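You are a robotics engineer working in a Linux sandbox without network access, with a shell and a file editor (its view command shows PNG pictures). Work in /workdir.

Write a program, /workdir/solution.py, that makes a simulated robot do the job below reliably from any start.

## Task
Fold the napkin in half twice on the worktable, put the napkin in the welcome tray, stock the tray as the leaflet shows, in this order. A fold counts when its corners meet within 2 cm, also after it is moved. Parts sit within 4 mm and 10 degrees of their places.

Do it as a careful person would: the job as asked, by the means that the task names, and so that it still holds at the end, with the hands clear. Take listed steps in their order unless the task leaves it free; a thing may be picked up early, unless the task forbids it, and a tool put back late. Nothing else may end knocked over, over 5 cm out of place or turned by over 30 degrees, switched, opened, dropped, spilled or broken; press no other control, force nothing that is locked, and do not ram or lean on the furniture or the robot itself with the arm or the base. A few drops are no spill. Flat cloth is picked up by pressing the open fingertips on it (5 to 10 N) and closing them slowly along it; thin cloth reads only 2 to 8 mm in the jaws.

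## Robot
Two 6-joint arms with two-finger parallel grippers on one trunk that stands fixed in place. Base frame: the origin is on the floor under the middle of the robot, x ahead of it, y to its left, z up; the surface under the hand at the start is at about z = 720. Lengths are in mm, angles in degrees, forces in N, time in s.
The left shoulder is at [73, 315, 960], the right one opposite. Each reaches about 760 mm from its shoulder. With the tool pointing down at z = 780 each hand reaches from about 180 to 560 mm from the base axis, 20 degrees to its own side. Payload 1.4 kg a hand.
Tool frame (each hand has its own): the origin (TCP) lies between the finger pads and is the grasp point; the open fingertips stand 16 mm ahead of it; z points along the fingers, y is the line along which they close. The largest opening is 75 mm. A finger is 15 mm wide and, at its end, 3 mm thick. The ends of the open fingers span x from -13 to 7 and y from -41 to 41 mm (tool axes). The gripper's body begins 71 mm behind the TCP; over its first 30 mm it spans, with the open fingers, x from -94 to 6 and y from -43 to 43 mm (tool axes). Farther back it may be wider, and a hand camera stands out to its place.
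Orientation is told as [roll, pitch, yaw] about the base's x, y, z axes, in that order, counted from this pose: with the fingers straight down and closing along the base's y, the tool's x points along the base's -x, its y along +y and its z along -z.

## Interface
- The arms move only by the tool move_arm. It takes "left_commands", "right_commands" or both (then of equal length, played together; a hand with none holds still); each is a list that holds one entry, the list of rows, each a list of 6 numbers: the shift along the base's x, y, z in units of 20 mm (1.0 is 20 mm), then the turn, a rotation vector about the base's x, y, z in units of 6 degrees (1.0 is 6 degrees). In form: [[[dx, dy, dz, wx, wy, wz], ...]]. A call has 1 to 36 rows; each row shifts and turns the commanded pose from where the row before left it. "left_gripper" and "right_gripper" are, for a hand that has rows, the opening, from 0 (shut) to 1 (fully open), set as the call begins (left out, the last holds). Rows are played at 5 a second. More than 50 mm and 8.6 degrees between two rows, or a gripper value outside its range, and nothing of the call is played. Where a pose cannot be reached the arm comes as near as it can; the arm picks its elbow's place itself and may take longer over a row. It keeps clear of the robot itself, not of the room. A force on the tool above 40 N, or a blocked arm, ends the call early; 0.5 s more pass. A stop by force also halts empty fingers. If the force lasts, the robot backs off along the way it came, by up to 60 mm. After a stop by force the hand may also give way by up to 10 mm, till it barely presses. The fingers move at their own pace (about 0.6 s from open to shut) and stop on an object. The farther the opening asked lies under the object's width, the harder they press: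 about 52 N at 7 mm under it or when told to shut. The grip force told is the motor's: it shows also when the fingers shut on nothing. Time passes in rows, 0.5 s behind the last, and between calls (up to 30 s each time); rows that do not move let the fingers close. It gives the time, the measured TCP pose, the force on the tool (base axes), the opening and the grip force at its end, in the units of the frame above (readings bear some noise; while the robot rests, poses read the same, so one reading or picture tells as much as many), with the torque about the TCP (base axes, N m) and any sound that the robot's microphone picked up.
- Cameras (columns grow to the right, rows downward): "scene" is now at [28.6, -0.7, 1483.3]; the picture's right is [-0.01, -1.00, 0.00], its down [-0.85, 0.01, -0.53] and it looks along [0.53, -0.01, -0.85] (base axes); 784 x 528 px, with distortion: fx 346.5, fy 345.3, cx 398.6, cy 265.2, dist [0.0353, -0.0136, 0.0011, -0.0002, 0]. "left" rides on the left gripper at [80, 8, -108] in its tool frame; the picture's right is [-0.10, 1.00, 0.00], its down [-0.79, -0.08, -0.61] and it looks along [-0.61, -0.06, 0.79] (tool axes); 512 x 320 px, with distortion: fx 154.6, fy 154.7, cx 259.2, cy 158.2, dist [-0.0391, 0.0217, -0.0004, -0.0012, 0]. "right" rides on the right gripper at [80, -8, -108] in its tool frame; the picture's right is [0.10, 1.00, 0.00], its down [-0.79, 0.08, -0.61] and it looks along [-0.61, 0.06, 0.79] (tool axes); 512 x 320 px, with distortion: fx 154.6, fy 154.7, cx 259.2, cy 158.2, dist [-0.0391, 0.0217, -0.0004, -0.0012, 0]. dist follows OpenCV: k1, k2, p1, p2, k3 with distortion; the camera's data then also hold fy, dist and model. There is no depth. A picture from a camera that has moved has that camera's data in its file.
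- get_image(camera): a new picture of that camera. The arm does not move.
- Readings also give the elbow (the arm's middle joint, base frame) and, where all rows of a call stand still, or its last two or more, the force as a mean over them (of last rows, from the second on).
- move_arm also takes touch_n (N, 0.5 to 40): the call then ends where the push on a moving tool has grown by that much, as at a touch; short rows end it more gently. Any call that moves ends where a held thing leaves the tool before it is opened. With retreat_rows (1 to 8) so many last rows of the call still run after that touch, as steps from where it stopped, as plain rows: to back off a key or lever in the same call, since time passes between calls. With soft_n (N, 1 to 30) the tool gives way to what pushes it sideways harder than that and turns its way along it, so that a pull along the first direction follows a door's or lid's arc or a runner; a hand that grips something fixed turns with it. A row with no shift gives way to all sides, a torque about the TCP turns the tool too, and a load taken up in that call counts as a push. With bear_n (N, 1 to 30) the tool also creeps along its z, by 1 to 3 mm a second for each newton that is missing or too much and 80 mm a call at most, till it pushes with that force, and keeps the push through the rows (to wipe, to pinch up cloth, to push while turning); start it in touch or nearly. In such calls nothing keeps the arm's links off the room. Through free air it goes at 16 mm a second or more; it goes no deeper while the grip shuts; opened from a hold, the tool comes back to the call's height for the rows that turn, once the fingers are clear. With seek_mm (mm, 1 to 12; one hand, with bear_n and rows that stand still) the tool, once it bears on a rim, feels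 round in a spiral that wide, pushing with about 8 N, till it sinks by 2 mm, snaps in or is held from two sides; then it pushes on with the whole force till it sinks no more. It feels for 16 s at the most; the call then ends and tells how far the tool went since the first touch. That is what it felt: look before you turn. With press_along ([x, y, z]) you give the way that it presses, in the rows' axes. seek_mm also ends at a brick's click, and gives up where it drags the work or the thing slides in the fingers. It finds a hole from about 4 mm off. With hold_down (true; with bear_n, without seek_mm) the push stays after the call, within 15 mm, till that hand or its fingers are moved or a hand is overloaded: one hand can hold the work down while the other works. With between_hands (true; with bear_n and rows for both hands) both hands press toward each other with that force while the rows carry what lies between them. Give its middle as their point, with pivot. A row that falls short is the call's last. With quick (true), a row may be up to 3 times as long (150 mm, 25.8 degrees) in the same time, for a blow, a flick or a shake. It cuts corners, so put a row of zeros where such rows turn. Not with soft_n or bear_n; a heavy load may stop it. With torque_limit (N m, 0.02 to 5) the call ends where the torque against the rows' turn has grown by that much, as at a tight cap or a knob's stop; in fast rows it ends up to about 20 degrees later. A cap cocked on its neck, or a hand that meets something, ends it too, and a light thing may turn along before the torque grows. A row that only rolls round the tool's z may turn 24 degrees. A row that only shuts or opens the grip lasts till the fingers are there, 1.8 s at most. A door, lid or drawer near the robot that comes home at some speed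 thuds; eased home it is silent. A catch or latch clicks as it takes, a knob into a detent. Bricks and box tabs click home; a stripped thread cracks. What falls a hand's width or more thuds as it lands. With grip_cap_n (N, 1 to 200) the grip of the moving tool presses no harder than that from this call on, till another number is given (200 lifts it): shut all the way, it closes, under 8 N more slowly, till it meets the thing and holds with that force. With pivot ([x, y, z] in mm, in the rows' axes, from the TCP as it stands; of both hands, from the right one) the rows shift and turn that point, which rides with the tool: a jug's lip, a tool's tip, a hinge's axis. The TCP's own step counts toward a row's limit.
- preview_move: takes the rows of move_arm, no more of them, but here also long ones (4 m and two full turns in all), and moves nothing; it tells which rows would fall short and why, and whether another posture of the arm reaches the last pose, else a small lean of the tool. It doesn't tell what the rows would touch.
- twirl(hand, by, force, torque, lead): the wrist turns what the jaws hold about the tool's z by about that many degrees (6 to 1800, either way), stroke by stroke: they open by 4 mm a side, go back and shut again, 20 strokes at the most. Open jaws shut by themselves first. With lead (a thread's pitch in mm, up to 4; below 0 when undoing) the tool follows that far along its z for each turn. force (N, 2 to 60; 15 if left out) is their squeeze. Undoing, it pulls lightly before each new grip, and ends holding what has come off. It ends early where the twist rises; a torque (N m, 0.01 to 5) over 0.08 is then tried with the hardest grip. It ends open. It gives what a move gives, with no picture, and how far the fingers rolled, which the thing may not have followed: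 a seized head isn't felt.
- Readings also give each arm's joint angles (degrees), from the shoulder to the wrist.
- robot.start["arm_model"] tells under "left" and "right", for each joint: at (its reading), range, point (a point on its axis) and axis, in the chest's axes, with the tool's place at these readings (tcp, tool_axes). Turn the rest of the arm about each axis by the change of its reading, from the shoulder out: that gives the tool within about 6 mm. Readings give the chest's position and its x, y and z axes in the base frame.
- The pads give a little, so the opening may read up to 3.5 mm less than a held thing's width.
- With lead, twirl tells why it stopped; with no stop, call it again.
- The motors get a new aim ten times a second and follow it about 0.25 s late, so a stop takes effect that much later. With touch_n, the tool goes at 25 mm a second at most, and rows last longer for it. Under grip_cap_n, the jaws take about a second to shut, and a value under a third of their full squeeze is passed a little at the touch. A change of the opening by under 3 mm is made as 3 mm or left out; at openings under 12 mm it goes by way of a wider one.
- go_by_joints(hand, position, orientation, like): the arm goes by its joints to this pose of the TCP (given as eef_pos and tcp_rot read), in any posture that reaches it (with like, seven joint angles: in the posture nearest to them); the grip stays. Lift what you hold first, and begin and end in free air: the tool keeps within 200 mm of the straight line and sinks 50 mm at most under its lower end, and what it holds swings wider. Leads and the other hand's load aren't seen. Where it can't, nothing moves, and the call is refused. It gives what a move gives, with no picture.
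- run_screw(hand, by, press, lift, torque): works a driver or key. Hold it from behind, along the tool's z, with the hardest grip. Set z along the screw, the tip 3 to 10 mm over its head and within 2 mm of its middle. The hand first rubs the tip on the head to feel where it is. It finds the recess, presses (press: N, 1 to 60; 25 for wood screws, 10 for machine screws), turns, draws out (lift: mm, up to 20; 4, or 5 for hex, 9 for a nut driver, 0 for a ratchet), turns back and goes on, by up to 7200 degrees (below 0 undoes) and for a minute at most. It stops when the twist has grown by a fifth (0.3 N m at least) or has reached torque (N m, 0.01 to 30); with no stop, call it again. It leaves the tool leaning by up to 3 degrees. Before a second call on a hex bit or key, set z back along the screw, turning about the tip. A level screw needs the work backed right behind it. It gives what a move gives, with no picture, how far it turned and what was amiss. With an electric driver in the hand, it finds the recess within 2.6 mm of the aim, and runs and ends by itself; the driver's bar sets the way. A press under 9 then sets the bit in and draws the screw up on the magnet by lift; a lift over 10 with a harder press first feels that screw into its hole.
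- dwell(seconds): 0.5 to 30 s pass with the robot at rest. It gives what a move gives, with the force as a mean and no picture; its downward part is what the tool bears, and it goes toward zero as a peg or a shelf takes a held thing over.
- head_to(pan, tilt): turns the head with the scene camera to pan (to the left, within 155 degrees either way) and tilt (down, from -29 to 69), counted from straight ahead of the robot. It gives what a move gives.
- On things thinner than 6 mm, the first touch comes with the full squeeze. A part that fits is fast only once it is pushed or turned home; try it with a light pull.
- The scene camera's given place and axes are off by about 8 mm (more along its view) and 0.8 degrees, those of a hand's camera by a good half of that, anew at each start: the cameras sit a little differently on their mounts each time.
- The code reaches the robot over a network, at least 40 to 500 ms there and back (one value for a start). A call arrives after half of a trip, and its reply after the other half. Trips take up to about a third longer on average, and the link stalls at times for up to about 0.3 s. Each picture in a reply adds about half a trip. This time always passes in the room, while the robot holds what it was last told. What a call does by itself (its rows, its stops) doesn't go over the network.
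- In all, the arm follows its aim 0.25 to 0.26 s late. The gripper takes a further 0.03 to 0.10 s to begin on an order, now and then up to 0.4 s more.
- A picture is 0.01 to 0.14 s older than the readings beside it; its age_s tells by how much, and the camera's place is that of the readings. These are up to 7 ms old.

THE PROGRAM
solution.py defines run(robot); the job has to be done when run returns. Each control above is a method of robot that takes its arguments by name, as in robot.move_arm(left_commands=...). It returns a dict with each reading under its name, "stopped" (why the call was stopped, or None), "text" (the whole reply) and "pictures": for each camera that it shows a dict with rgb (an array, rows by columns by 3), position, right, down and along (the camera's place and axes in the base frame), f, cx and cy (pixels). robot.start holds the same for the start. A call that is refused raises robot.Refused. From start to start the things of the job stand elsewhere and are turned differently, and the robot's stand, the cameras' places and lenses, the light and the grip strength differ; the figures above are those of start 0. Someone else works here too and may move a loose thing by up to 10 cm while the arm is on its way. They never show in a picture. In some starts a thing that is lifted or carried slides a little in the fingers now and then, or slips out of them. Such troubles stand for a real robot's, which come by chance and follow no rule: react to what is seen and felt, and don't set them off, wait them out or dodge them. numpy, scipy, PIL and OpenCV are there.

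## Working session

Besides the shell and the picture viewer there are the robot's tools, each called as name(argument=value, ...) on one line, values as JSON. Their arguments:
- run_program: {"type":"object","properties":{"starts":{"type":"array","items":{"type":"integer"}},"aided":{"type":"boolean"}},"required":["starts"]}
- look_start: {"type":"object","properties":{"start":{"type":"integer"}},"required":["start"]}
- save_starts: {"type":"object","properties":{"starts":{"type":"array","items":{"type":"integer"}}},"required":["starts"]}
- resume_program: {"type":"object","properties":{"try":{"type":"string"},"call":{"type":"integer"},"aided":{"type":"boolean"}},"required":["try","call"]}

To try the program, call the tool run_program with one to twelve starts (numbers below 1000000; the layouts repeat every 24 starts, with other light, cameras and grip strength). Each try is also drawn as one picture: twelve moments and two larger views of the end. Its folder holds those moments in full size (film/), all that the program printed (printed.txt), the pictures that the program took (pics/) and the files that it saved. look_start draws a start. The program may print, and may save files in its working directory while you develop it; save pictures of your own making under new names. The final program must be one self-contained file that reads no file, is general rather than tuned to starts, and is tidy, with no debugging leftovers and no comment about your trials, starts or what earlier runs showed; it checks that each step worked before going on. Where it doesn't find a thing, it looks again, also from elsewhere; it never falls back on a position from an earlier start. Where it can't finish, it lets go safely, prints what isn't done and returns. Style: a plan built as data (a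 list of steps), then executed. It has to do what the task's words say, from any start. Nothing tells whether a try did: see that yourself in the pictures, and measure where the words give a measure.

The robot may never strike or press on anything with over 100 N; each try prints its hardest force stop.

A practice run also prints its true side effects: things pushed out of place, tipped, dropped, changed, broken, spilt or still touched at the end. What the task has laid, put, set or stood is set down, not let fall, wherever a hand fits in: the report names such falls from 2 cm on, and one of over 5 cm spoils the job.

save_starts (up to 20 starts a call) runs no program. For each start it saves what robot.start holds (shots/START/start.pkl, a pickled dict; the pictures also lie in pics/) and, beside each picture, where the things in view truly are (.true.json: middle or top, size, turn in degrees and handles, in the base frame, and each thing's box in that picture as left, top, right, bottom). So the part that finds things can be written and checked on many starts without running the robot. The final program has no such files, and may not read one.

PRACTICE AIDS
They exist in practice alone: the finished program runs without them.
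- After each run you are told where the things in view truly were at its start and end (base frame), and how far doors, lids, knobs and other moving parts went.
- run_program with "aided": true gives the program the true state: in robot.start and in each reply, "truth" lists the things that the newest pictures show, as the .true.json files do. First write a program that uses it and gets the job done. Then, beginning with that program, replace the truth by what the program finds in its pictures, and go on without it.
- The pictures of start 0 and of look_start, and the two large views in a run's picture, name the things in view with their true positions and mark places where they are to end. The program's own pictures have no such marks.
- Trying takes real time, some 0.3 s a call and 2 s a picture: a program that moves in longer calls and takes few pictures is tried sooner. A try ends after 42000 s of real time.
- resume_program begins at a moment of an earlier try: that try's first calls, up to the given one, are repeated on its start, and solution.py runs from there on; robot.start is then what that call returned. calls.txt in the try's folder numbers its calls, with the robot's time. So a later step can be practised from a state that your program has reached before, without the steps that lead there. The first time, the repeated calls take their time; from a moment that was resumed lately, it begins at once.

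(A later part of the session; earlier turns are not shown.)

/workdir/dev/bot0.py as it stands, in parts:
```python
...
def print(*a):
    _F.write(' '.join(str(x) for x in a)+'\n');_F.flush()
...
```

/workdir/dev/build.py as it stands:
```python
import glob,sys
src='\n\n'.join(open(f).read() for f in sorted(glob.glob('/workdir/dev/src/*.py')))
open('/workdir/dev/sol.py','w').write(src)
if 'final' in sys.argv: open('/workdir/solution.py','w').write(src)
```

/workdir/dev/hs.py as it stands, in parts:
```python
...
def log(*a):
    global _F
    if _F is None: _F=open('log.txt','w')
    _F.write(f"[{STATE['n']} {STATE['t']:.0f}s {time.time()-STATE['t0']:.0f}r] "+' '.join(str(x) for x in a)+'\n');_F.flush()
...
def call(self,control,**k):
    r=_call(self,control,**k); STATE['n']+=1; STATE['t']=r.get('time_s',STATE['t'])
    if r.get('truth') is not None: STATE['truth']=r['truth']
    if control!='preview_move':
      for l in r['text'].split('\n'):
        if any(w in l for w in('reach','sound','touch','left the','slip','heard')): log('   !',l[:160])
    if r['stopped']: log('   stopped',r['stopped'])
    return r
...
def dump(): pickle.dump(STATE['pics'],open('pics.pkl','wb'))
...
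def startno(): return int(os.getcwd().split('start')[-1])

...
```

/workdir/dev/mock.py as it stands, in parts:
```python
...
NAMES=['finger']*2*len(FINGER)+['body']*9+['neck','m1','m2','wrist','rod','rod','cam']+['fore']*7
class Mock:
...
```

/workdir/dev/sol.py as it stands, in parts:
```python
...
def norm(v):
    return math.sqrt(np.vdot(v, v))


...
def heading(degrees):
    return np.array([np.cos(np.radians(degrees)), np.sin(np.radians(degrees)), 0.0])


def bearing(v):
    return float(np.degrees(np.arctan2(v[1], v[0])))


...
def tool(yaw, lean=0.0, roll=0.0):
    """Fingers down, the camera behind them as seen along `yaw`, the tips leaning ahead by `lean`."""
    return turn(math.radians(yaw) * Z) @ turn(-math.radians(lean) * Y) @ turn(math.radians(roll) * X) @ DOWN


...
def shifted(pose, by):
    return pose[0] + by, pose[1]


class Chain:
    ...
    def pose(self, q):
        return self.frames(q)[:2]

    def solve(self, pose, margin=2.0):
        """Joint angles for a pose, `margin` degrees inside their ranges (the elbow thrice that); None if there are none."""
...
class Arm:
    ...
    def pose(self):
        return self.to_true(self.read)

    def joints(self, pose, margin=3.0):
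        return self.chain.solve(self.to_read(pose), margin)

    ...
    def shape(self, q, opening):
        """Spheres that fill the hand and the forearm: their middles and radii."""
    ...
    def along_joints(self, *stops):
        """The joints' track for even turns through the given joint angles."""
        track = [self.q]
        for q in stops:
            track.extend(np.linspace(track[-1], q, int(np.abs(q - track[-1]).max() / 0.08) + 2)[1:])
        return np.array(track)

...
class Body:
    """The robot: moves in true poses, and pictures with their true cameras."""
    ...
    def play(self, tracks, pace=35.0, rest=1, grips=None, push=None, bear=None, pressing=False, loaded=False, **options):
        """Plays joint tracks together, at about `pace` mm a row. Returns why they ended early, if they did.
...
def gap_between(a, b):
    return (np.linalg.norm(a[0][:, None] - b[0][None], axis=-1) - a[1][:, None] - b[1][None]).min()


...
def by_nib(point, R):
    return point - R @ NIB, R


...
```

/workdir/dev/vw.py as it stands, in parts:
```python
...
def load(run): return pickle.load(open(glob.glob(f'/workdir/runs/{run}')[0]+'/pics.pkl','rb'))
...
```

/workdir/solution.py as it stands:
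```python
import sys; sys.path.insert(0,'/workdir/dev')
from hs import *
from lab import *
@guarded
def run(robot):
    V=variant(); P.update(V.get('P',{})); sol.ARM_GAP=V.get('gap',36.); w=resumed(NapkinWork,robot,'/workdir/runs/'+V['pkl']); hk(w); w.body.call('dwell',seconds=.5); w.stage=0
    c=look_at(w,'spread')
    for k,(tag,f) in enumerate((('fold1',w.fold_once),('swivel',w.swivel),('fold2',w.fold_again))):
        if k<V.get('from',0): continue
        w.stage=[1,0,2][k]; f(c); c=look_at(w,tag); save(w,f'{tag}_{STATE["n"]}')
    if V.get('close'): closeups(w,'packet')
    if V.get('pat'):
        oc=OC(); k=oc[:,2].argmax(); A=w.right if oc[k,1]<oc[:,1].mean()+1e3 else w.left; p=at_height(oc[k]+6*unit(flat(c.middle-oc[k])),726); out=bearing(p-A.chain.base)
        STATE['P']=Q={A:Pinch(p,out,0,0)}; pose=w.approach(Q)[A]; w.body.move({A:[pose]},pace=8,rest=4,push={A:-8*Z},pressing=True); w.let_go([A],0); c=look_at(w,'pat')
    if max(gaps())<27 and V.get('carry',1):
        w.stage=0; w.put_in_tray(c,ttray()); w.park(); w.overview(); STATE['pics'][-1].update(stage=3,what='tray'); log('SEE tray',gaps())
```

View /workdir/dev/a.png

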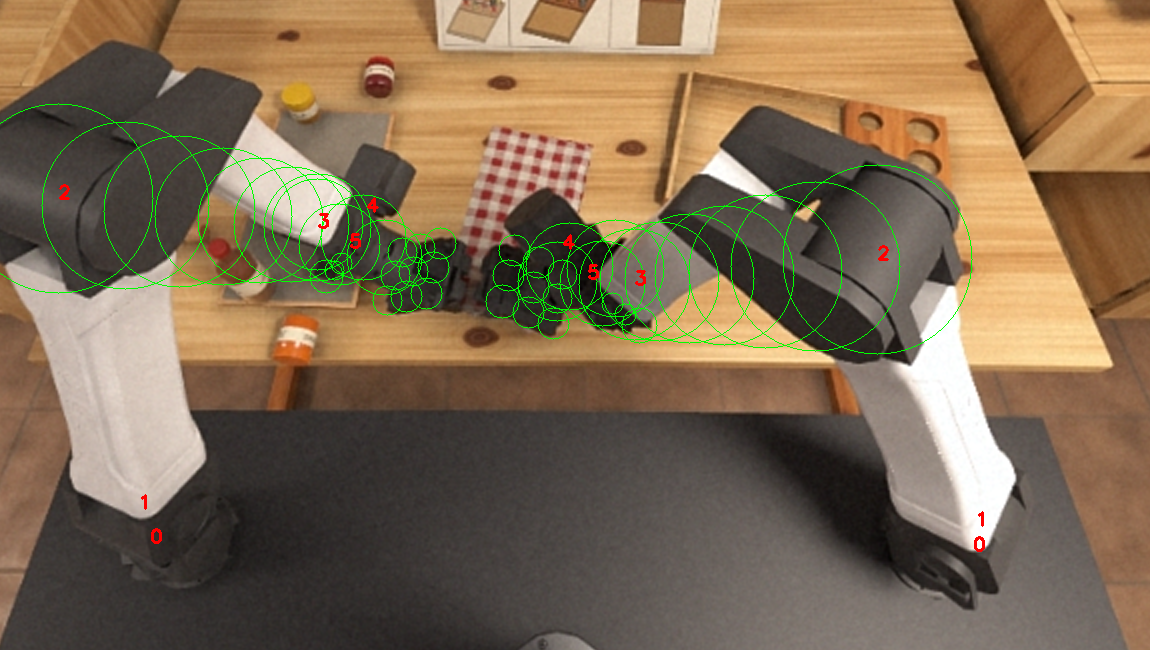

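```bash
cd /workdir/dev; grep -l preview p_*.py; cat p_k.py | head -50; grep -h "would meet" ../runs/06*/log.txt | head -3
```

```text
import sys; sys.path.insert(0,'/workdir/dev')
from hs import *
def pic(w,a): keep(w.body.picture(a.name),'hwide')
def rel(a,tag,u):
    d=(OC()-nib_of(a.pose))@np.array([u,np.cross(Z,u),Z]).T; log('REL',tag,a.opening,d.round().astype(int).tolist())
@guarded
def run(robot):
    V=variant(); w=resumed(NapkinWork,robot,f'/workdir/runs/{V["src"]}/half.pkl'); cl=see(w,'half')
    C=cl.corners(); k=int(cl.sides()[0]>cl.sides()[1]); C=np.roll(C,k,axis=0); o,c=sorted([(C[1]+C[2])/2,(C[3]+C[0])/2],key=lambda p:p@w.way); u=unit(c-o)
    A,B=w.right,w.left
    P=w.choose_pinches({A:Pinch(c-V['inset']*u,bearing(u),75)},0); w.pinch(P); s=P[A].point; T=P[A].pose[1]
    w.travel({B:w.leaned(B,at_height(o-110*u+40*X,790),tool(bearing(u),15))},{B:75})
    for h in (45,90,135,180,225):
        w.carry([{A:(s+h*Z+V['back']*h*u,T)}],pace=12,loaded=True); pic(w,B); w.overview(); rel(A,h,u)
    w.park(B); way=unit(u+np.cross(u,Z)*np.sign(np.cross(u,Z)[0])); end=s+40*way; start=end-250*way
    w.carry([{A:(start+225*Z,T)},{A:(start+205*Z,T)}],pace=18,rest=3,loaded=True); w.carry([{A:(end+8*Z,T)}],pace=18,loaded=True); w.let_go([A]); see(w,'fold2'); save(w,'quarter')
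[87 242s 765r]    ! left hand out of reach, approached as far as the arm can: row 4 (row 4: the arm would meet the other arm; short by 6.0 mm and 0.0 degrees)
[92 268s 789r]    ! left hand out of reach, approached as far as the arm can: row 18 (row 18: the arm would meet the other arm; short by 10.0 mm and 1.0 degrees)
[101 283s 804r]    ! left hand out of reach, approached as far as the arm can: row 6 (row 6: the arm would meet the other arm; short by 24.0 mm and 1.0 degrees)
```

```bash
cd /workdir/dev; cp -r src src_old8; rm -rf ../runs/*/film ../runs/0[0-3]*/pics ../runs/05*/pics 2>/dev/null; du -sh ../runs; cat > p_aa.py <<'EOF'
import sys; sys.path.insert(0,'/workdir/dev')
from hs import *
import re
@guarded
def run(robot):
    b=Body(robot); rng=np.random.default_rng(startno()); out=[]; L,R=b.arms
    while time.time()-STATE['t0']<420:
        mid=np.array([rng.uniform(340,500),rng.uniform(-160,160),930.]); u=heading(90+rng.uniform(-50,50))+rng.uniform(-.05,.05)*Z; op=rng.choice([2,46,72])
        Rs={a:tool(-a.side*rng.uniform(-30,125),rng.uniform(-20,46)) for a in b.arms}
        if rng.random()<.4: Rs={a:tool(bearing(-a.side*u),rng.uniform(0,46)) for a in b.arms}
        def at(d): return {a:by_nib(mid+a.side*d/2*u,Rs[a]) for a in b.arms}
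        d0=None
        for d in range(20,420,10):
            qs={a:a.joints(p,5) for a,p in at(d).items()}
            if any(q is None for q in qs.values()): continue
            if gap_between(*[a.shape(q,op) for a,q in qs.items()])>75: d0=d; break
        if d0 is None or any(a.joints(p,4) is None for d in (max(d0-110,0),d0-50) for a,p in at(d).items()): continue
        far={a:a.joints(p,3) for a,p in at(d0+120).items()}
        if any(q is None for q in far.values()): continue
        if b.play({a:a.along_joints(far[a],qs[a]) for a in b.arms},pace=45,grips={a:op for a in b.arms}):
            b.play({a:a.along_joints(a.joints((np.array([330,a.side*330,960.]),tool(0)))) for a in b.arms},pace=45); continue
        c0={a:a.chain.pose(a.q+a.lag) for a in b.arms}; n=min(d0//5,30)
        r=b.call('move_arm',**{a.name+'_commands':[[list(-a.side*u*2.5/20)+[0,0,0]]*n] for a in b.arms})
        m=re.findall(r'\(row (\d+): the arm would meet the other arm',r['text'])
        if m:
            k=min(map(int,m)); q=[a.chain.solve(shifted(c0[a],-a.side*u*2.5*(k-.5)),-3) for a in b.arms]
            out.append(dict(q=q,end=[a.q.copy() for a in b.arms],op=op,k=k,u=u,text=r['text'])); pickle.dump(out,open('aa.pkl','wb'))
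        for a in b.arms: a.lag=np.zeros(6)
        b.play({a:a.along_joints(far[a]) for a in b.arms},pace=45,rest=0)
    print(len(out))
EOF
cp p_aa.py ../solution.py; python build.py
```

```text
13G	../runs
```

run_program(starts=[600,601,602,603,604,605,606,607], aided=true)

```text
start 600: the program ran to its end; ended at 416 s after 111 calls; force stops 0; side effects: none; picture: runs/066_start600/film.png
truly, at the start (base frame, mm): napkin middle [457.0, 40.0, 742.0], its own corners [[462.0, 38.0, 720.0], [503.0, -40.0, 725.0], [401.0, 6.0, 721.0], [464.0, 132.0, 721.0]], 20% lying open; worktable top [660.0, -5.0, 720.0], turned -90.0 degrees; welcome tray top [536.0, -276.0, 726.0], turned 166.0 degrees; welcome tray middle [521.0, -337.0, 734.0], turned 166.0 degrees; schnapps flask middle [333.0, 363.0, 790.0], turned -149.0 degrees; cranberry jam jar middle [661.0, 262.0, 740.0], turned -86.0 degrees; apricot jam jar middle [267.0, 301.0, 740.0], turned 87.0 degrees; little honey jar middle [602.0, 360.0, 753.0], turned -122.0 degrees; pewter cup middle [539.0, 404.0, 751.0], turned 52.0 degrees; pewter cup middle [424.0, 365.0, 751.0], turned -92.0 degrees; souvenir cow bell middle [422.0, 285.0, 757.0], turned -92.0 degrees; wooden heart middle [410.0, 481.0, 730.0], turned 179.0 degrees; pantry board middle [463.0, 324.0, 724.0], turned -92.0 degrees
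truly, at the end (base frame, mm): napkin middle [457.0, 40.0, 742.0], its own corners [[462.0, 38.0, 720.0], [503.0, -40.0, 725.0], [401.0, 6.0, 721.0], [464.0, 132.0, 721.0]], 20% lying open; worktable top [660.0, -5.0, 720.0], turned -90.0 degrees; welcome tray top [536.0, -276.0, 726.0], turned 166.0 degrees; welcome tray middle [521.0, -337.0, 734.0], turned 166.0 degrees; schnapps flask middle [333.0, 363.0, 790.0], turned -149.0 degrees; cranberry jam jar middle [661.0, 262.0, 740.0], turned -86.0 degrees; apricot jam jar middle [267.0, 301.0, 740.0], turned 87.0 degrees; little honey jar middle [602.0, 360.0, 753.0], turned -122.0 degrees; pewter cup middle [539.0, 404.0, 751.0], turned 52.0 degrees; pewter cup middle [424.0, 365.0, 751.0], turned -92.0 degrees; souvenir cow bell middle [422.0, 285.0, 757.0], turned -92.0 degrees; wooden heart middle [410.0, 481.0, 730.0], turned 179.0 degrees; pantry board middle [463.0, 324.0, 724.0], turned -92.0 degrees; welcome tray leaflet middle [821.0, -29.0, 853.0], turned -92.0 degrees
0

start 601: the program ran to its end; ended at 392 s after 105 calls; force stops 0; side effects: none; picture: runs/066_start601/film.png
truly, at the start (base frame, mm): napkin middle [457.0, -60.0, 742.0], its own corners [[462.0, -62.0, 720.0], [503.0, -140.0, 725.0], [401.0, -94.0, 721.0], [464.0, 32.0, 721.0]], 20% lying open; worktable top [660.0, -105.0, 720.0], turned -90.0 degrees; welcome tray top [431.0, -384.0, 726.0], turned -90.0 degrees; welcome tray middle [494.0, -384.0, 734.0], turned -90.0 degrees; schnapps flask middle [609.0, 392.0, 740.0], turned 180.0 degrees; cranberry jam jar middle [654.0, 196.0, 740.0], turned 95.0 degrees; apricot jam jar middle [322.0, 159.0, 753.0], turned 1.0 degrees; little honey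 jar middle [534.0, 312.0, 753.0], turned -153.0 degrees; pewter cup middle [360.0, 285.0, 751.0], turned 122.0 degrees; pewter cup middle [420.0, 270.0, 751.0], turned -90.0 degrees; souvenir cow bell middle [420.0, 190.0, 757.0], turned -90.0 degrees; wooden heart middle [369.0, 155.0, 759.0], turned 92.0 degrees; pantry board middle [460.0, 230.0, 724.0], turned -90.0 degrees
truly, at the end (base frame, mm): napkin middle [457.0, -60.0, 742.0], its own corners [[462.0, -62.0, 720.0], [503.0, -140.0, 725.0], [401.0, -94.0, 721.0], [464.0, 32.0, 721.0]], 20% lying open; worktable top [660.0, -105.0, 720.0], turned -90.0 degrees; welcome tray top [431.0, -384.0, 726.0], turned -90.0 degrees; welcome tray middle [494.0, -384.0, 734.0], turned -90.0 degrees; schnapps flask middle [609.0, 392.0, 740.0], turned 180.0 degrees; cranberry jam jar middle [654.0, 196.0, 740.0], turned 95.0 degrees; apricot jam jar middle [322.0, 159.0, 753.0], turned 1.0 degrees; little honey jar middle [534.0, 312.0, 753.0], turned -153.0 degrees; pewter cup middle [360.0, 285.0, 751.0], turned 122.0 degrees; pewter cup middle [420.0, 270.0, 751.0], turned -90.0 degrees; souvenir cow bell middle [420.0, 190.0, 757.0], turned -90.0 degrees; wooden heart middle [369.0, 155.0, 759.0], turned 92.0 degrees; pantry board middle [460.0, 230.0, 724.0], turned -90.0 degrees; welcome tray leaflet middle [822.0, -39.0, 853.0], turned -95.0 degrees
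0

start 602: the program ran to its end; ended at 391 s after 114 calls; force stops 0; side effects: none; picture: runs/066_start602/film.png
truly, at the start (base frame, mm): napkin middle [507.0, 90.0, 742.0], its own corners [[512.0, 88.0, 720.0], [553.0, 10.0, 725.0], [451.0, 56.0, 721.0], [514.0, 182.0, 721.0]], 20% lying open; worktable top [710.0, 45.0, 720.0], turned -90.0 degrees; welcome tray top [589.0, -256.0, 726.0], turned 158.0 degrees; welcome tray middle [565.0, -314.0, 734.0], turned 158.0 degrees; schnapps flask middle [622.0, 447.0, 790.0], turned -78.0 degrees; cranberry jam jar middle [638.0, 369.0, 753.0], turned -78.0 degrees; apricot jam jar middle [387.0, 305.0, 753.0], turned -1.0 degrees; little honey jar middle [565.0, 354.0, 753.0], turned -78.0 degrees; pewter cup middle [501.0, 464.0, 751.0], turned 85.0 degrees; pewter cup middle [429.0, 436.0, 751.0], turned -13.0 degrees; souvenir cow bell middle [446.0, 292.0, 757.0], turned 97.0 degrees; wooden heart middle [394.0, 359.0, 759.0], turned -172.0 degrees; pantry board middle [522.0, 386.0, 724.0], turned -78.0 degrees
truly, at the end (base frame, mm): napkin middle [507.0, 90.0, 742.0], its own corners [[512.0, 88.0, 720.0], [553.0, 10.0, 725.0], [451.0, 56.0, 721.0], [514.0, 182.0, 721.0]], 20% lying open; worktable top [710.0, 45.0, 720.0], turned -90.0 degrees; welcome tray top [589.0, -256.0, 726.0], turned 158.0 degrees; welcome tray middle [565.0, -314.0, 734.0], turned 158.0 degrees; schnapps flask middle [622.0, 447.0, 790.0], turned -78.0 degrees; cranberry jam jar middle [638.0, 369.0, 753.0], turned -78.0 degrees; apricot jam jar middle [387.0, 305.0, 753.0], turned -1.0 degrees; little honey jar middle [565.0, 354.0, 753.0], turned -78.0 degrees; pewter cup middle [501.0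, 464.0, 751.0], turned 85.0 degrees; pewter cup middle [429.0, 436.0, 751.0], turned -13.0 degrees; souvenir cow bell middle [446.0, 292.0, 757.0], turned 97.0 degrees; wooden heart middle [394.0, 359.0, 759.0], turned -172.0 degrees; welcome tray leaflet middle [830.0, 137.0, 853.0], turned -84.0 degrees; pantry board middle [522.0, 386.0, 724.0], turned -78.0 degrees
0

start 603: the program ran to its end; ended at 402 s after 114 calls; force stops 0; side effects: none; picture: runs/066_start603/film.png
truly, at the start (base frame, mm): napkin middle [457.0, 40.0, 742.0], its own corners [[462.0, 38.0, 720.0], [503.0, -40.0, 725.0], [401.0, 6.0, 721.0], [464.0, 132.0, 721.0]], 20% lying open; worktable top [660.0, -5.0, 720.0], turned -90.0 degrees; welcome tray top [536.0, -342.0, 726.0], turned 124.0 degrees; welcome tray middle [484.0, -378.0, 734.0], turned 124.0 degrees; schnapps flask middle [494.0, 492.0, 740.0], turned -1.0 degrees; cranberry jam jar middle [652.0, 255.0, 740.0], turned 93.0 degrees; apricot jam jar middle [351.0, 200.0, 740.0], turned 1.0 degrees; little honey jar middle [495.0, 290.0, 753.0], turned -90.0 degrees; pewter cup middle [495.0, 370.0, 751.0], turned -90.0 degrees; pewter cup middle [367.0, 412.0, 751.0], turned 123.0 degrees; souvenir cow bell middle [420.0, 290.0, 757.0], turned -90.0 degrees; wooden heart middle [280.0, 363.0, 730.0], turned 129.0 degrees; pantry board middle [460.0, 330.0, 724.0], turned -90.0 degrees
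truly, at the end (base frame, mm): napkin middle [457.0, 40.0, 742.0], its own corners [[462.0, 38.0, 720.0], [503.0, -40.0, 725.0], [401.0, 6.0, 721.0], [464.0, 132.0, 721.0]], 20% lying open; worktable top [660.0, -5.0, 720.0], turned -90.0 degrees; welcome tray top [536.0, -342.0, 726.0], turned 124.0 degrees; welcome tray middle [484.0, -378.0, 734.0], turned 124.0 degrees; schnapps flask middle [494.0, 492.0, 740.0], turned -1.0 degrees; cranberry jam jar middle [652.0, 255.0, 740.0], turned 93.0 degrees; apricot jam jar middle [351.0, 200.0, 740.0], turned 1.0 degrees; little honey jar middle [495.0, 290.0, 753.0], turned -90.0 degrees; pewter cup middle [495.0, 370.0, 751.0], turned -90.0 degrees; pewter cup middle [367.0, 412.0, 751.0], turned 123.0 degrees; souvenir cow bell middle [420.0, 290.0, 757.0], turned -90.0 degrees; wooden heart middle [280.0, 363.0, 730.0], turned 129.0 degrees; pantry board middle [460.0, 330.0, 724.0], turned -90.0 degrees
0

start 604: the program ran to its end; ended at 402 s after 110 calls; force stops 0; side effects: none; picture: runs/066_start604/film.png
truly, at the start (base frame, mm): napkin middle [507.0, -60.0, 742.0], its own corners [[512.0, -62.0, 720.0], [553.0, -140.0, 725.0], [451.0, -94.0, 721.0], [514.0, 32.0, 721.0]], 20% lying open; worktable top [710.0, -105.0, 720.0], turned -90.0 degrees; welcome tray top [546.0, -400.0, 726.0], turned 156.0 degrees; welcome tray middle [520.0, -457.0, 734.0], turned 156.0 degrees; schnapps flask middle [651.0, 252.0, 790.0], turned -50.0 degrees; cranberry jam jar middle [388.0, 215.0, 753.0], turned 89.0 degrees; apricot jam jar middle [316.0, 316.0, 740.0], turned -93.0 degrees; little honey jar middle [545.0, 190.0, 753.0], turned -90.0 degrees; pewter cup middle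 [560.0, 358.0, 736.0], turned -4.0 degrees; pewter cup middle [647.0, 361.0, 736.0], turned 178.0 degrees; souvenir cow bell middle [470.0, 190.0, 757.0], turned -90.0 degrees; wooden heart middle [434.0, 311.0, 759.0], turned -64.0 degrees; pantry board middle [510.0, 230.0, 724.0], turned -90.0 degrees
truly, at the end (base frame, mm): napkin middle [507.0, -60.0, 742.0], its own corners [[512.0, -62.0, 720.0], [553.0, -140.0, 725.0], [451.0, -94.0, 721.0], [514.0, 32.0, 721.0]], 20% lying open; worktable top [710.0, -105.0, 720.0], turned -90.0 degrees; welcome tray top [546.0, -400.0, 726.0], turned 156.0 degrees; welcome tray middle [520.0, -457.0, 734.0], turned 156.0 degrees; schnapps flask middle [651.0, 252.0, 790.0], turned -50.0 degrees; cranberry jam jar middle [388.0, 215.0, 753.0], turned 89.0 degrees; apricot jam jar middle [316.0, 316.0, 740.0], turned -93.0 degrees; little honey jar middle [545.0, 190.0, 753.0], turned -90.0 degrees; pewter cup middle [560.0, 358.0, 736.0], turned -4.0 degrees; pewter cup middle [647.0, 361.0, 736.0], turned 178.0 degrees; souvenir cow bell middle [470.0, 190.0, 757.0], turned -90.0 degrees; wooden heart middle [434.0, 311.0, 759.0], turned -64.0 degrees; pantry board middle [510.0, 230.0, 724.0], turned -90.0 degrees
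0

start 605: the program ran to its end; ended at 389 s after 108 calls; force stops 0; side effects: none; picture: runs/066_start605/film.png
truly, at the start (base frame, mm): napkin middle [457.0, 40.0, 742.0], its own corners [[462.0, 38.0, 720.0], [503.0, -40.0, 725.0], [401.0, 6.0, 721.0], [464.0, 132.0, 721.0]], 20% lying open; worktable top [660.0, -5.0, 720.0], turned -90.0 degrees; welcome tray top [485.0, -279.0, 726.0], turned 180.0 degrees; welcome tray middle [485.0, -342.0, 734.0], turned 180.0 degrees; schnapps flask middle [541.0, 495.0, 740.0], turned 1.0 degrees; cranberry jam jar middle [592.0, 264.0, 753.0], turned -176.0 degrees; apricot jam jar middle [258.0, 251.0, 739.0], turned 107.0 degrees; little honey jar middle [644.0, 383.0, 740.0], turned -89.0 degrees; pewter cup middle [487.0, 371.0, 751.0], turned -88.0 degrees; pewter cup middle [398.0, 463.0, 736.0], turned -8.0 degrees; souvenir cow bell middle [415.0, 288.0, 757.0], turned -88.0 degrees; wooden heart middle [311.0, 468.0, 730.0], turned 8.0 degrees; pantry board middle [454.0, 329.0, 724.0], turned -88.0 degrees
truly, at the end (base frame, mm): napkin middle [457.0, 40.0, 742.0], its own corners [[462.0, 38.0, 720.0], [503.0, -40.0, 725.0], [401.0, 6.0, 721.0], [464.0, 132.0, 721.0]], 20% lying open; worktable top [660.0, -5.0, 720.0], turned -90.0 degrees; welcome tray top [485.0, -279.0, 726.0], turned 180.0 degrees; welcome tray middle [485.0, -342.0, 734.0], turned 180.0 degrees; schnapps flask middle [541.0, 495.0, 740.0], turned 1.0 degrees; cranberry jam jar middle [592.0, 264.0, 753.0], turned -176.0 degrees; apricot jam jar middle [258.0, 251.0, 739.0], turned 107.0 degrees; little honey jar middle [644.0, 383.0, 740.0], turned -89.0 degrees; pewter cup middle [487.0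, 371.0, 751.0], turned -88.0 degrees; pewter cup middle [398.0, 463.0, 736.0], turned -8.0 degrees; souvenir cow bell middle [415.0, 288.0, 757.0], turned -88.0 degrees; wooden heart middle [311.0, 468.0, 730.0], turned 8.0 degrees; welcome tray leaflet middle [721.0, -66.0, 853.0], turned -89.0 degrees; pantry board middle [454.0, 329.0, 724.0], turned -88.0 degrees
1

start 606: the program ran to its end; ended at 413 s after 107 calls; force stops 0; side effects: none; picture: runs/066_start606/film.png
truly, at the start (base frame, mm): napkin middle [507.0, 40.0, 742.0], its own corners [[512.0, 38.0, 720.0], [553.0, -40.0, 725.0], [451.0, 6.0, 721.0], [514.0, 132.0, 721.0]], 20% lying open; worktable top [710.0, -5.0, 720.0], turned -90.0 degrees; welcome tray top [526.0, -356.0, 726.0], turned 30.0 degrees; welcome tray middle [494.0, -302.0, 734.0], turned 30.0 degrees; schnapps flask middle [604.0, 418.0, 790.0], turned 39.0 degrees; cranberry jam jar middle [688.0, 304.0, 740.0], turned 89.0 degrees; apricot jam jar middle [392.0, 195.0, 740.0], turned 7.0 degrees; little honey jar middle [530.0, 292.0, 753.0], turned -86.0 degrees; pewter cup middle [525.0, 372.0, 751.0], turned -86.0 degrees; pewter cup middle [357.0, 353.0, 751.0], turned 159.0 degrees; souvenir cow bell middle [441.0, 409.0, 757.0], turned -107.0 degrees; wooden heart middle [313.0, 444.0, 729.0], turned 37.0 degrees; pantry board middle [493.0, 330.0, 724.0], turned -86.0 degrees
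truly, at the end (base frame, mm): napkin middle [507.0, 40.0, 742.0], its own corners [[512.0, 38.0, 720.0], [553.0, -40.0, 725.0], [451.0, 6.0, 721.0], [514.0, 132.0, 721.0]], 20% lying open; worktable top [710.0, -5.0, 720.0], turned -90.0 degrees; welcome tray top [526.0, -356.0, 726.0], turned 30.0 degrees; welcome tray middle [494.0, -302.0, 734.0], turned 30.0 degrees; schnapps flask middle [604.0, 418.0, 790.0], turned 39.0 degrees; cranberry jam jar middle [688.0, 304.0, 740.0], turned 89.0 degrees; apricot jam jar middle [392.0, 195.0, 740.0], turned 7.0 degrees; little honey jar middle [530.0, 292.0, 753.0], turned -86.0 degrees; pewter cup middle [525.0, 372.0, 751.0], turned -86.0 degrees; pewter cup middle [357.0, 353.0, 751.0], turned 159.0 degrees; souvenir cow bell middle [441.0, 409.0, 757.0], turned -107.0 degrees; wooden heart middle [313.0, 444.0, 729.0], turned 37.0 degrees; pantry board middle [493.0, 330.0, 724.0], turned -86.0 degrees
0

start 607: the program ran to its end; ended at 404 s after 108 calls; force stops 0; side effects: none; picture: runs/066_start607/film.png
truly, at the start (base frame, mm): napkin middle [507.0, -110.0, 742.0], its own corners [[512.0, -112.0, 720.0], [553.0, -190.0, 725.0], [451.0, -144.0, 721.0], [514.0, -18.0, 721.0]], 20% lying open; worktable top [710.0, -155.0, 720.0], turned -90.0 degrees; welcome tray top [506.0, -583.0, 726.0], turned -81.0 degrees; welcome tray middle [568.0, -573.0, 734.0], turned -81.0 degrees; schnapps flask middle [639.0, 242.0, 790.0], turned -35.0 degrees; cranberry jam jar middle [654.0, 165.0, 753.0], turned 92.0 degrees; apricot jam jar middle [378.0, 53.0, 740.0], turned 176.0 degrees; little honey jar middle [547.0, 137.0, 753.0], turned -92.0 degrees; pewter cup middle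 [408.0, 206.0, 751.0], turned 5.0 degrees; pewter cup middle [549.0, 315.0, 736.0], turned 173.0 degrees; souvenir cow bell middle [472.0, 140.0, 757.0], turned -92.0 degrees; wooden heart middle [413.0, 261.0, 759.0], turned 108.0 degrees; pantry board middle [513.0, 178.0, 724.0], turned -92.0 degrees
truly, at the end (base frame, mm): napkin middle [507.0, -110.0, 742.0], its own corners [[512.0, -112.0, 720.0], [553.0, -190.0, 725.0], [451.0, -144.0, 721.0], [514.0, -18.0, 721.0]], 20% lying open; worktable top [710.0, -155.0, 720.0], turned -90.0 degrees; welcome tray top [506.0, -583.0, 726.0], turned -81.0 degrees; welcome tray middle [568.0, -573.0, 734.0], turned -81.0 degrees; schnapps flask middle [639.0, 242.0, 790.0], turned -35.0 degrees; cranberry jam jar middle [654.0, 165.0, 753.0], turned 92.0 degrees; apricot jam jar middle [378.0, 53.0, 740.0], turned 176.0 degrees; little honey jar middle [547.0, 137.0, 753.0], turned -92.0 degrees; pewter cup middle [408.0, 206.0, 751.0], turned 5.0 degrees; pewter cup middle [549.0, 315.0, 736.0], turned 173.0 degrees; souvenir cow bell middle [472.0, 140.0, 757.0], turned -92.0 degrees; wooden heart middle [413.0, 261.0, 759.0], turned 108.0 degrees; pantry board middle [513.0, 178.0, 724.0], turned -92.0 degrees
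0
```

```bash
cd /workdir; cut -c1-220 runs/066_start600/log.txt | head -20; cat runs/066_start60*/log.txt | grep -c meet; head -c 1500 runs/066_start600/calls.txt
```

```text
[2 7s 8r]    stopped stopped in row 16 (left hand): the arm was blocked (forearm on the other arm); the commanded pose is now the measured one
[5 20s 20r]    stopped stopped in row 30 (left hand): the arm was blocked (hand on the other arm); the commanded pose is now the measured one
[8 30s 31r]    stopped stopped in row 17 (left hand): the arm was blocked (forearm on the other arm); the commanded pose is now the measured one
[11 40s 42r]    stopped stopped in row 20 (left hand): the arm was blocked (hand on the other arm); the commanded pose is now the measured one
[14 52s 54r]    stopped stopped in row 30 (left hand): the arm was blocked (hand on the other arm); the commanded pose is now the measured one
[17 62s 65r]    stopped stopped in row 11 (left hand): the arm was blocked (arm near the other arm); the commanded pose is now the measured one
[20 74s 77r]    stopped stopped in row 17 (left hand): the arm was blocked (arm near the other arm); the commanded pose is now the measured one
[23 85s 89r]    stopped stopped in row 29 (left hand): the arm was blocked (hand on the other arm); the commanded pose is now the measured one
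[26 95s 99r]    stopped stopped in row 24 (left hand): the arm was blocked (hand on the other arm); the commanded pose is now the measured one
[29 104s 107r]    stopped stopped in row 23 (left hand): the arm was blocked (hand on the other arm); the commanded pose is now the measured one
[32 115s 120r]    stopped stopped in row 26 (left hand): the arm was blocked (hand on the other arm); the commanded pose is now the measured one
[35 125s 129r]    stopped stopped in row 17 (left hand): the arm was blocked (arm near the other arm); the commanded pose is now the measured one
[38 139s 142r]    stopped stopped in row 25 (left hand): the arm was blocked (hand on the other arm); the commanded pose is now the measured one
[44 160s 164r]    stopped stopped in row 4 (left hand): the arm was blocked (arm near the other arm); the commanded pose is now the measured one
[47 174s 176r]    stopped stopped in row 27 (left hand): the arm was blocked (hand on the other arm); the commanded pose is now the measured one
[50 184s 187r]    stopped stopped in row 13 (left hand): the arm was blocked (arm near the other arm); the commanded pose is now the measured one
[53 195s 198r]    stopped stopped in row 20 (left hand): the arm was blocked (arm near the other arm); the commanded pose is now the measured one
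[56 207s 210r]    stopped stopped in row 20 (left hand): the arm was blocked (arm near the other arm); the commanded pose is now the measured one
[59 216s 220r]    stopped stopped in row 17 (left hand): the arm was blocked (arm near the other arm); the commanded pose is now the measured one
[62 228s 234r]    stopped stopped in row 25 (left hand): the arm was blocked (hand on the other arm); the commanded pose is now the measured one
2
1 3.3 s move_arm
2 7.2 s move_arm
3 8.6 s move_arm
4 12.9 s move_arm
5 19.5 s move_arm
6 21.1 s move_arm
7 25.6 s move_arm
8 29.7 s move_arm
9 31.3 s move_arm
10 35.7 s move_arm
11 40.5 s move_arm
12 42.1 s move_arm
13 45.2 s move_arm
14 51.8 s move_arm
15 53.2 s move_arm
16 59.5 s move_arm
17 62.4 s move_arm
18 63.8 s move_arm
19 70.2 s move_arm
20 74.2 s move_arm
21 75.9 s move_arm
22 78.8 s move_arm
23 85.2 s move_arm
24 86.8 s move_arm
25 89.1 s move_arm
26 94.6 s move_arm
27 96.2 s move_arm
28 98.4 s move_arm
29 103.7 s move_arm
30 105.4 s move_arm
31 109.4 s move_arm
32 115.3 s move_arm
33 117.0 s move_arm
34 121.2 s move_arm
35 125.3 s move_arm
36 126.9 s move_arm
37 132.8 s move_arm
38 138.6 s move_arm
39 140.3 s move_arm
40 144.5 s move_arm
41 151.0 s move_arm
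42 152.8 s move_arm
43 158.7 s move_arm
44 160.1 s move_arm
45 161.3 s move_arm
46 167.9 s move_arm
47 174.0 s move_arm
48 175.6 s move_arm
49 181.1 s move_arm
50 184.4 s move_arm
51 185.8 s move_arm
52 190.7 s move_arm
53 195.3 s move_arm
54 196.9 s move_arm
55 202.2 s move_arm
56 206.8 s move_arm
57 208.4 s move_arm
58 211.7 s move_arm
59 215.8 s move_arm
60 217.4 s move_arm
61 222.7 s move_arm
62 228.3 s move_arm
63 229.9 s move_arm
64 232.8 s move_arm
65 239.5 s move_arm
66 241.1 s move_arm
67 245.3 s move_arm
68 250.7 s move_arm
69 252.3 s move_arm
70 255.8 s move_arm
71 262.3 s move_arm
72 263.9 s move_arm
73 269.6 s move_arm
74 276.4 s move_arm
75 278.0 s move_arm
76 282.2 s move_arm
77 288.7 s move_arm
```

```bash
cd /workdir/dev; cat > t62.py <<'EOF'
from mock import *
import re
data=[]
for n in range(600,608):
    L_=open(f'/workdir/runs/066_start{n}/log.txt').read().split('\n')
    stops={int(m.group(1)):(int(m.group(2)),m.group(3)) for l in L_ for m in [re.match(r'\[(\d+) .*stopped in row (\d+) .*blocked \((.*?)\)',l)] if m}
    ncalls=len(open(f'/workdir/runs/066_start{n}/calls.txt').read().strip().split('\n'))
    m=Mock(n); b=Body(m); rng=np.random.default_rng(n); call=0; 
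    cnt=[0]; orig=m.move_arm
    while cnt[0]<ncalls:
        mid=np.array([rng.uniform(340,500),rng.uniform(-160,160),930.]); u=heading(90+rng.uniform(-50,50))+rng.uniform(-.05,.05)*Z; op=rng.choice([2,46,72])
        Rs={a:tool(-a.side*rng.uniform(-30,125),rng.uniform(-20,46)) for a in b.arms}
        if rng.random()<.4: Rs={a:tool(bearing(-a.side*u),rng.uniform(0,46)) for a in b.arms}
        def at(d): return {a:by_nib(mid+a.side*d/2*u,Rs[a]) for a in b.arms}
        d0=None
        for d in range(20,420,10):
            qs={a:a.joints(p,5) for a,p in at(d).items()}
            if any(q is None for q in qs.values()): continue
            if gap_between(*[a.shape(q,op) for a,q in qs.items()])>75: d0=d; break
        if d0 is None or any(a.joints(p,4) is None for d in (max(d0-110,0),d0-50) for a,p in at(d).items()): continue
        far={a:a.joints(p,3) for a,p in at(d0+120).items()}
        if any(q is None for q in far.values()): continue
        cnt[0]+=1
        if cnt[0] in stops: data.append((n,'travel',stops[cnt[0]])); cnt[0]+=1; continue
        cnt[0]+=1; N=min(d0//5,30); k,why=stops.get(cnt[0],(N,'free')); cnt[0]+=1
        q=[a.joints(p,-3) for a,p in at(d0-5*(k-1.5)).items()]
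        if all(x is not None for x in q): data.append((n,why,k,op,q,[a.chain for a in b.arms]))
    print(n,ncalls,cnt,len(stops),sum(d[0]==n and d[1]!='free' for d in data))
pickle.dump(data,open('aa.pkl','wb'))
EOF
python t62.py | tail; cat > t63.py <<'EOF'
from mock import *
data=[d for d in pickle.load(open('aa.pkl','rb')) if d[1]!='travel']
b=Body(Mock(0)); G={}
for n,why,k,op,q,ch in data:
    for a,c in zip(b.arms,ch): a.chain=c
    A,B=[a.shape(x,op) for a,x in zip(b.arms,q)]; D=np.linalg.norm(A[0][:,None]-B[0][None],axis=-1)-A[1][:,None]-B[1][None]; i,j=np.unravel_index(D.argmin(),D.shape)
    G.setdefault(why,[]).append((round(D.min()),NAMES[i],NAMES[j]))
for w,g in G.items(): print(w,len(g),np.percentile([x[0] for x in g],[0,10,50,90,100]),sorted(g)[-8:])
EOF
python t63.py
```

```text
600 111 [111] 35 35
601 105 [105] 32 32
602 114 [114] 30 29
603 114 [114] 33 33
604 110 [110] 31 31
605 108 [108] 29 29
606 107 [107] 31 31
607 108 [108] 31 31
forearm on the other arm 5 [ 6.   6.8 15.  16.6 17. ] [(6, 'fore', 'wrist'), (8, 'body', 'body'), (15, 'finger', 'finger'), (16, 'finger', 'finger'), (17, 'body', 'finger')]
hand on the other arm 148 [-31.  -26.3 -18.   -6.   14. ] [(-4, 'finger', 'finger'), (-4, 'finger', 'finger'), (-3, 'body', 'finger'), (-2, 'body', 'finger'), (-2, 'body', 'finger'), (1, 'finger', 'finger'), (1, 'finger', 'finger'), (14, 'body', 'finger')]
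arm near the other arm 96 [-21.   -8.5  12.5  39.   70. ] [(40, 'm1', 'wrist'), (42, 'cam', 'finger'), (43, 'wrist', 'wrist'), (48, 'body', 'finger'), (51, 'wrist', 'wrist'), (62, 'finger', 'finger'), (65, 'wrist', 'wrist'), (70, 'wrist', 'wrist')]
free 40 [-33.  -31.1 -25.  -16.8  -8. ] [(-19, 'body', 'body'), (-19, 'body', 'body'), (-18, 'body', 'body'), (-17, 'finger', 'finger'), (-15, 'finger', 'finger'), (-13, 'body', 'body'), (-12, 'finger', 'finger'), (-8, 'body', 'finger')]
```

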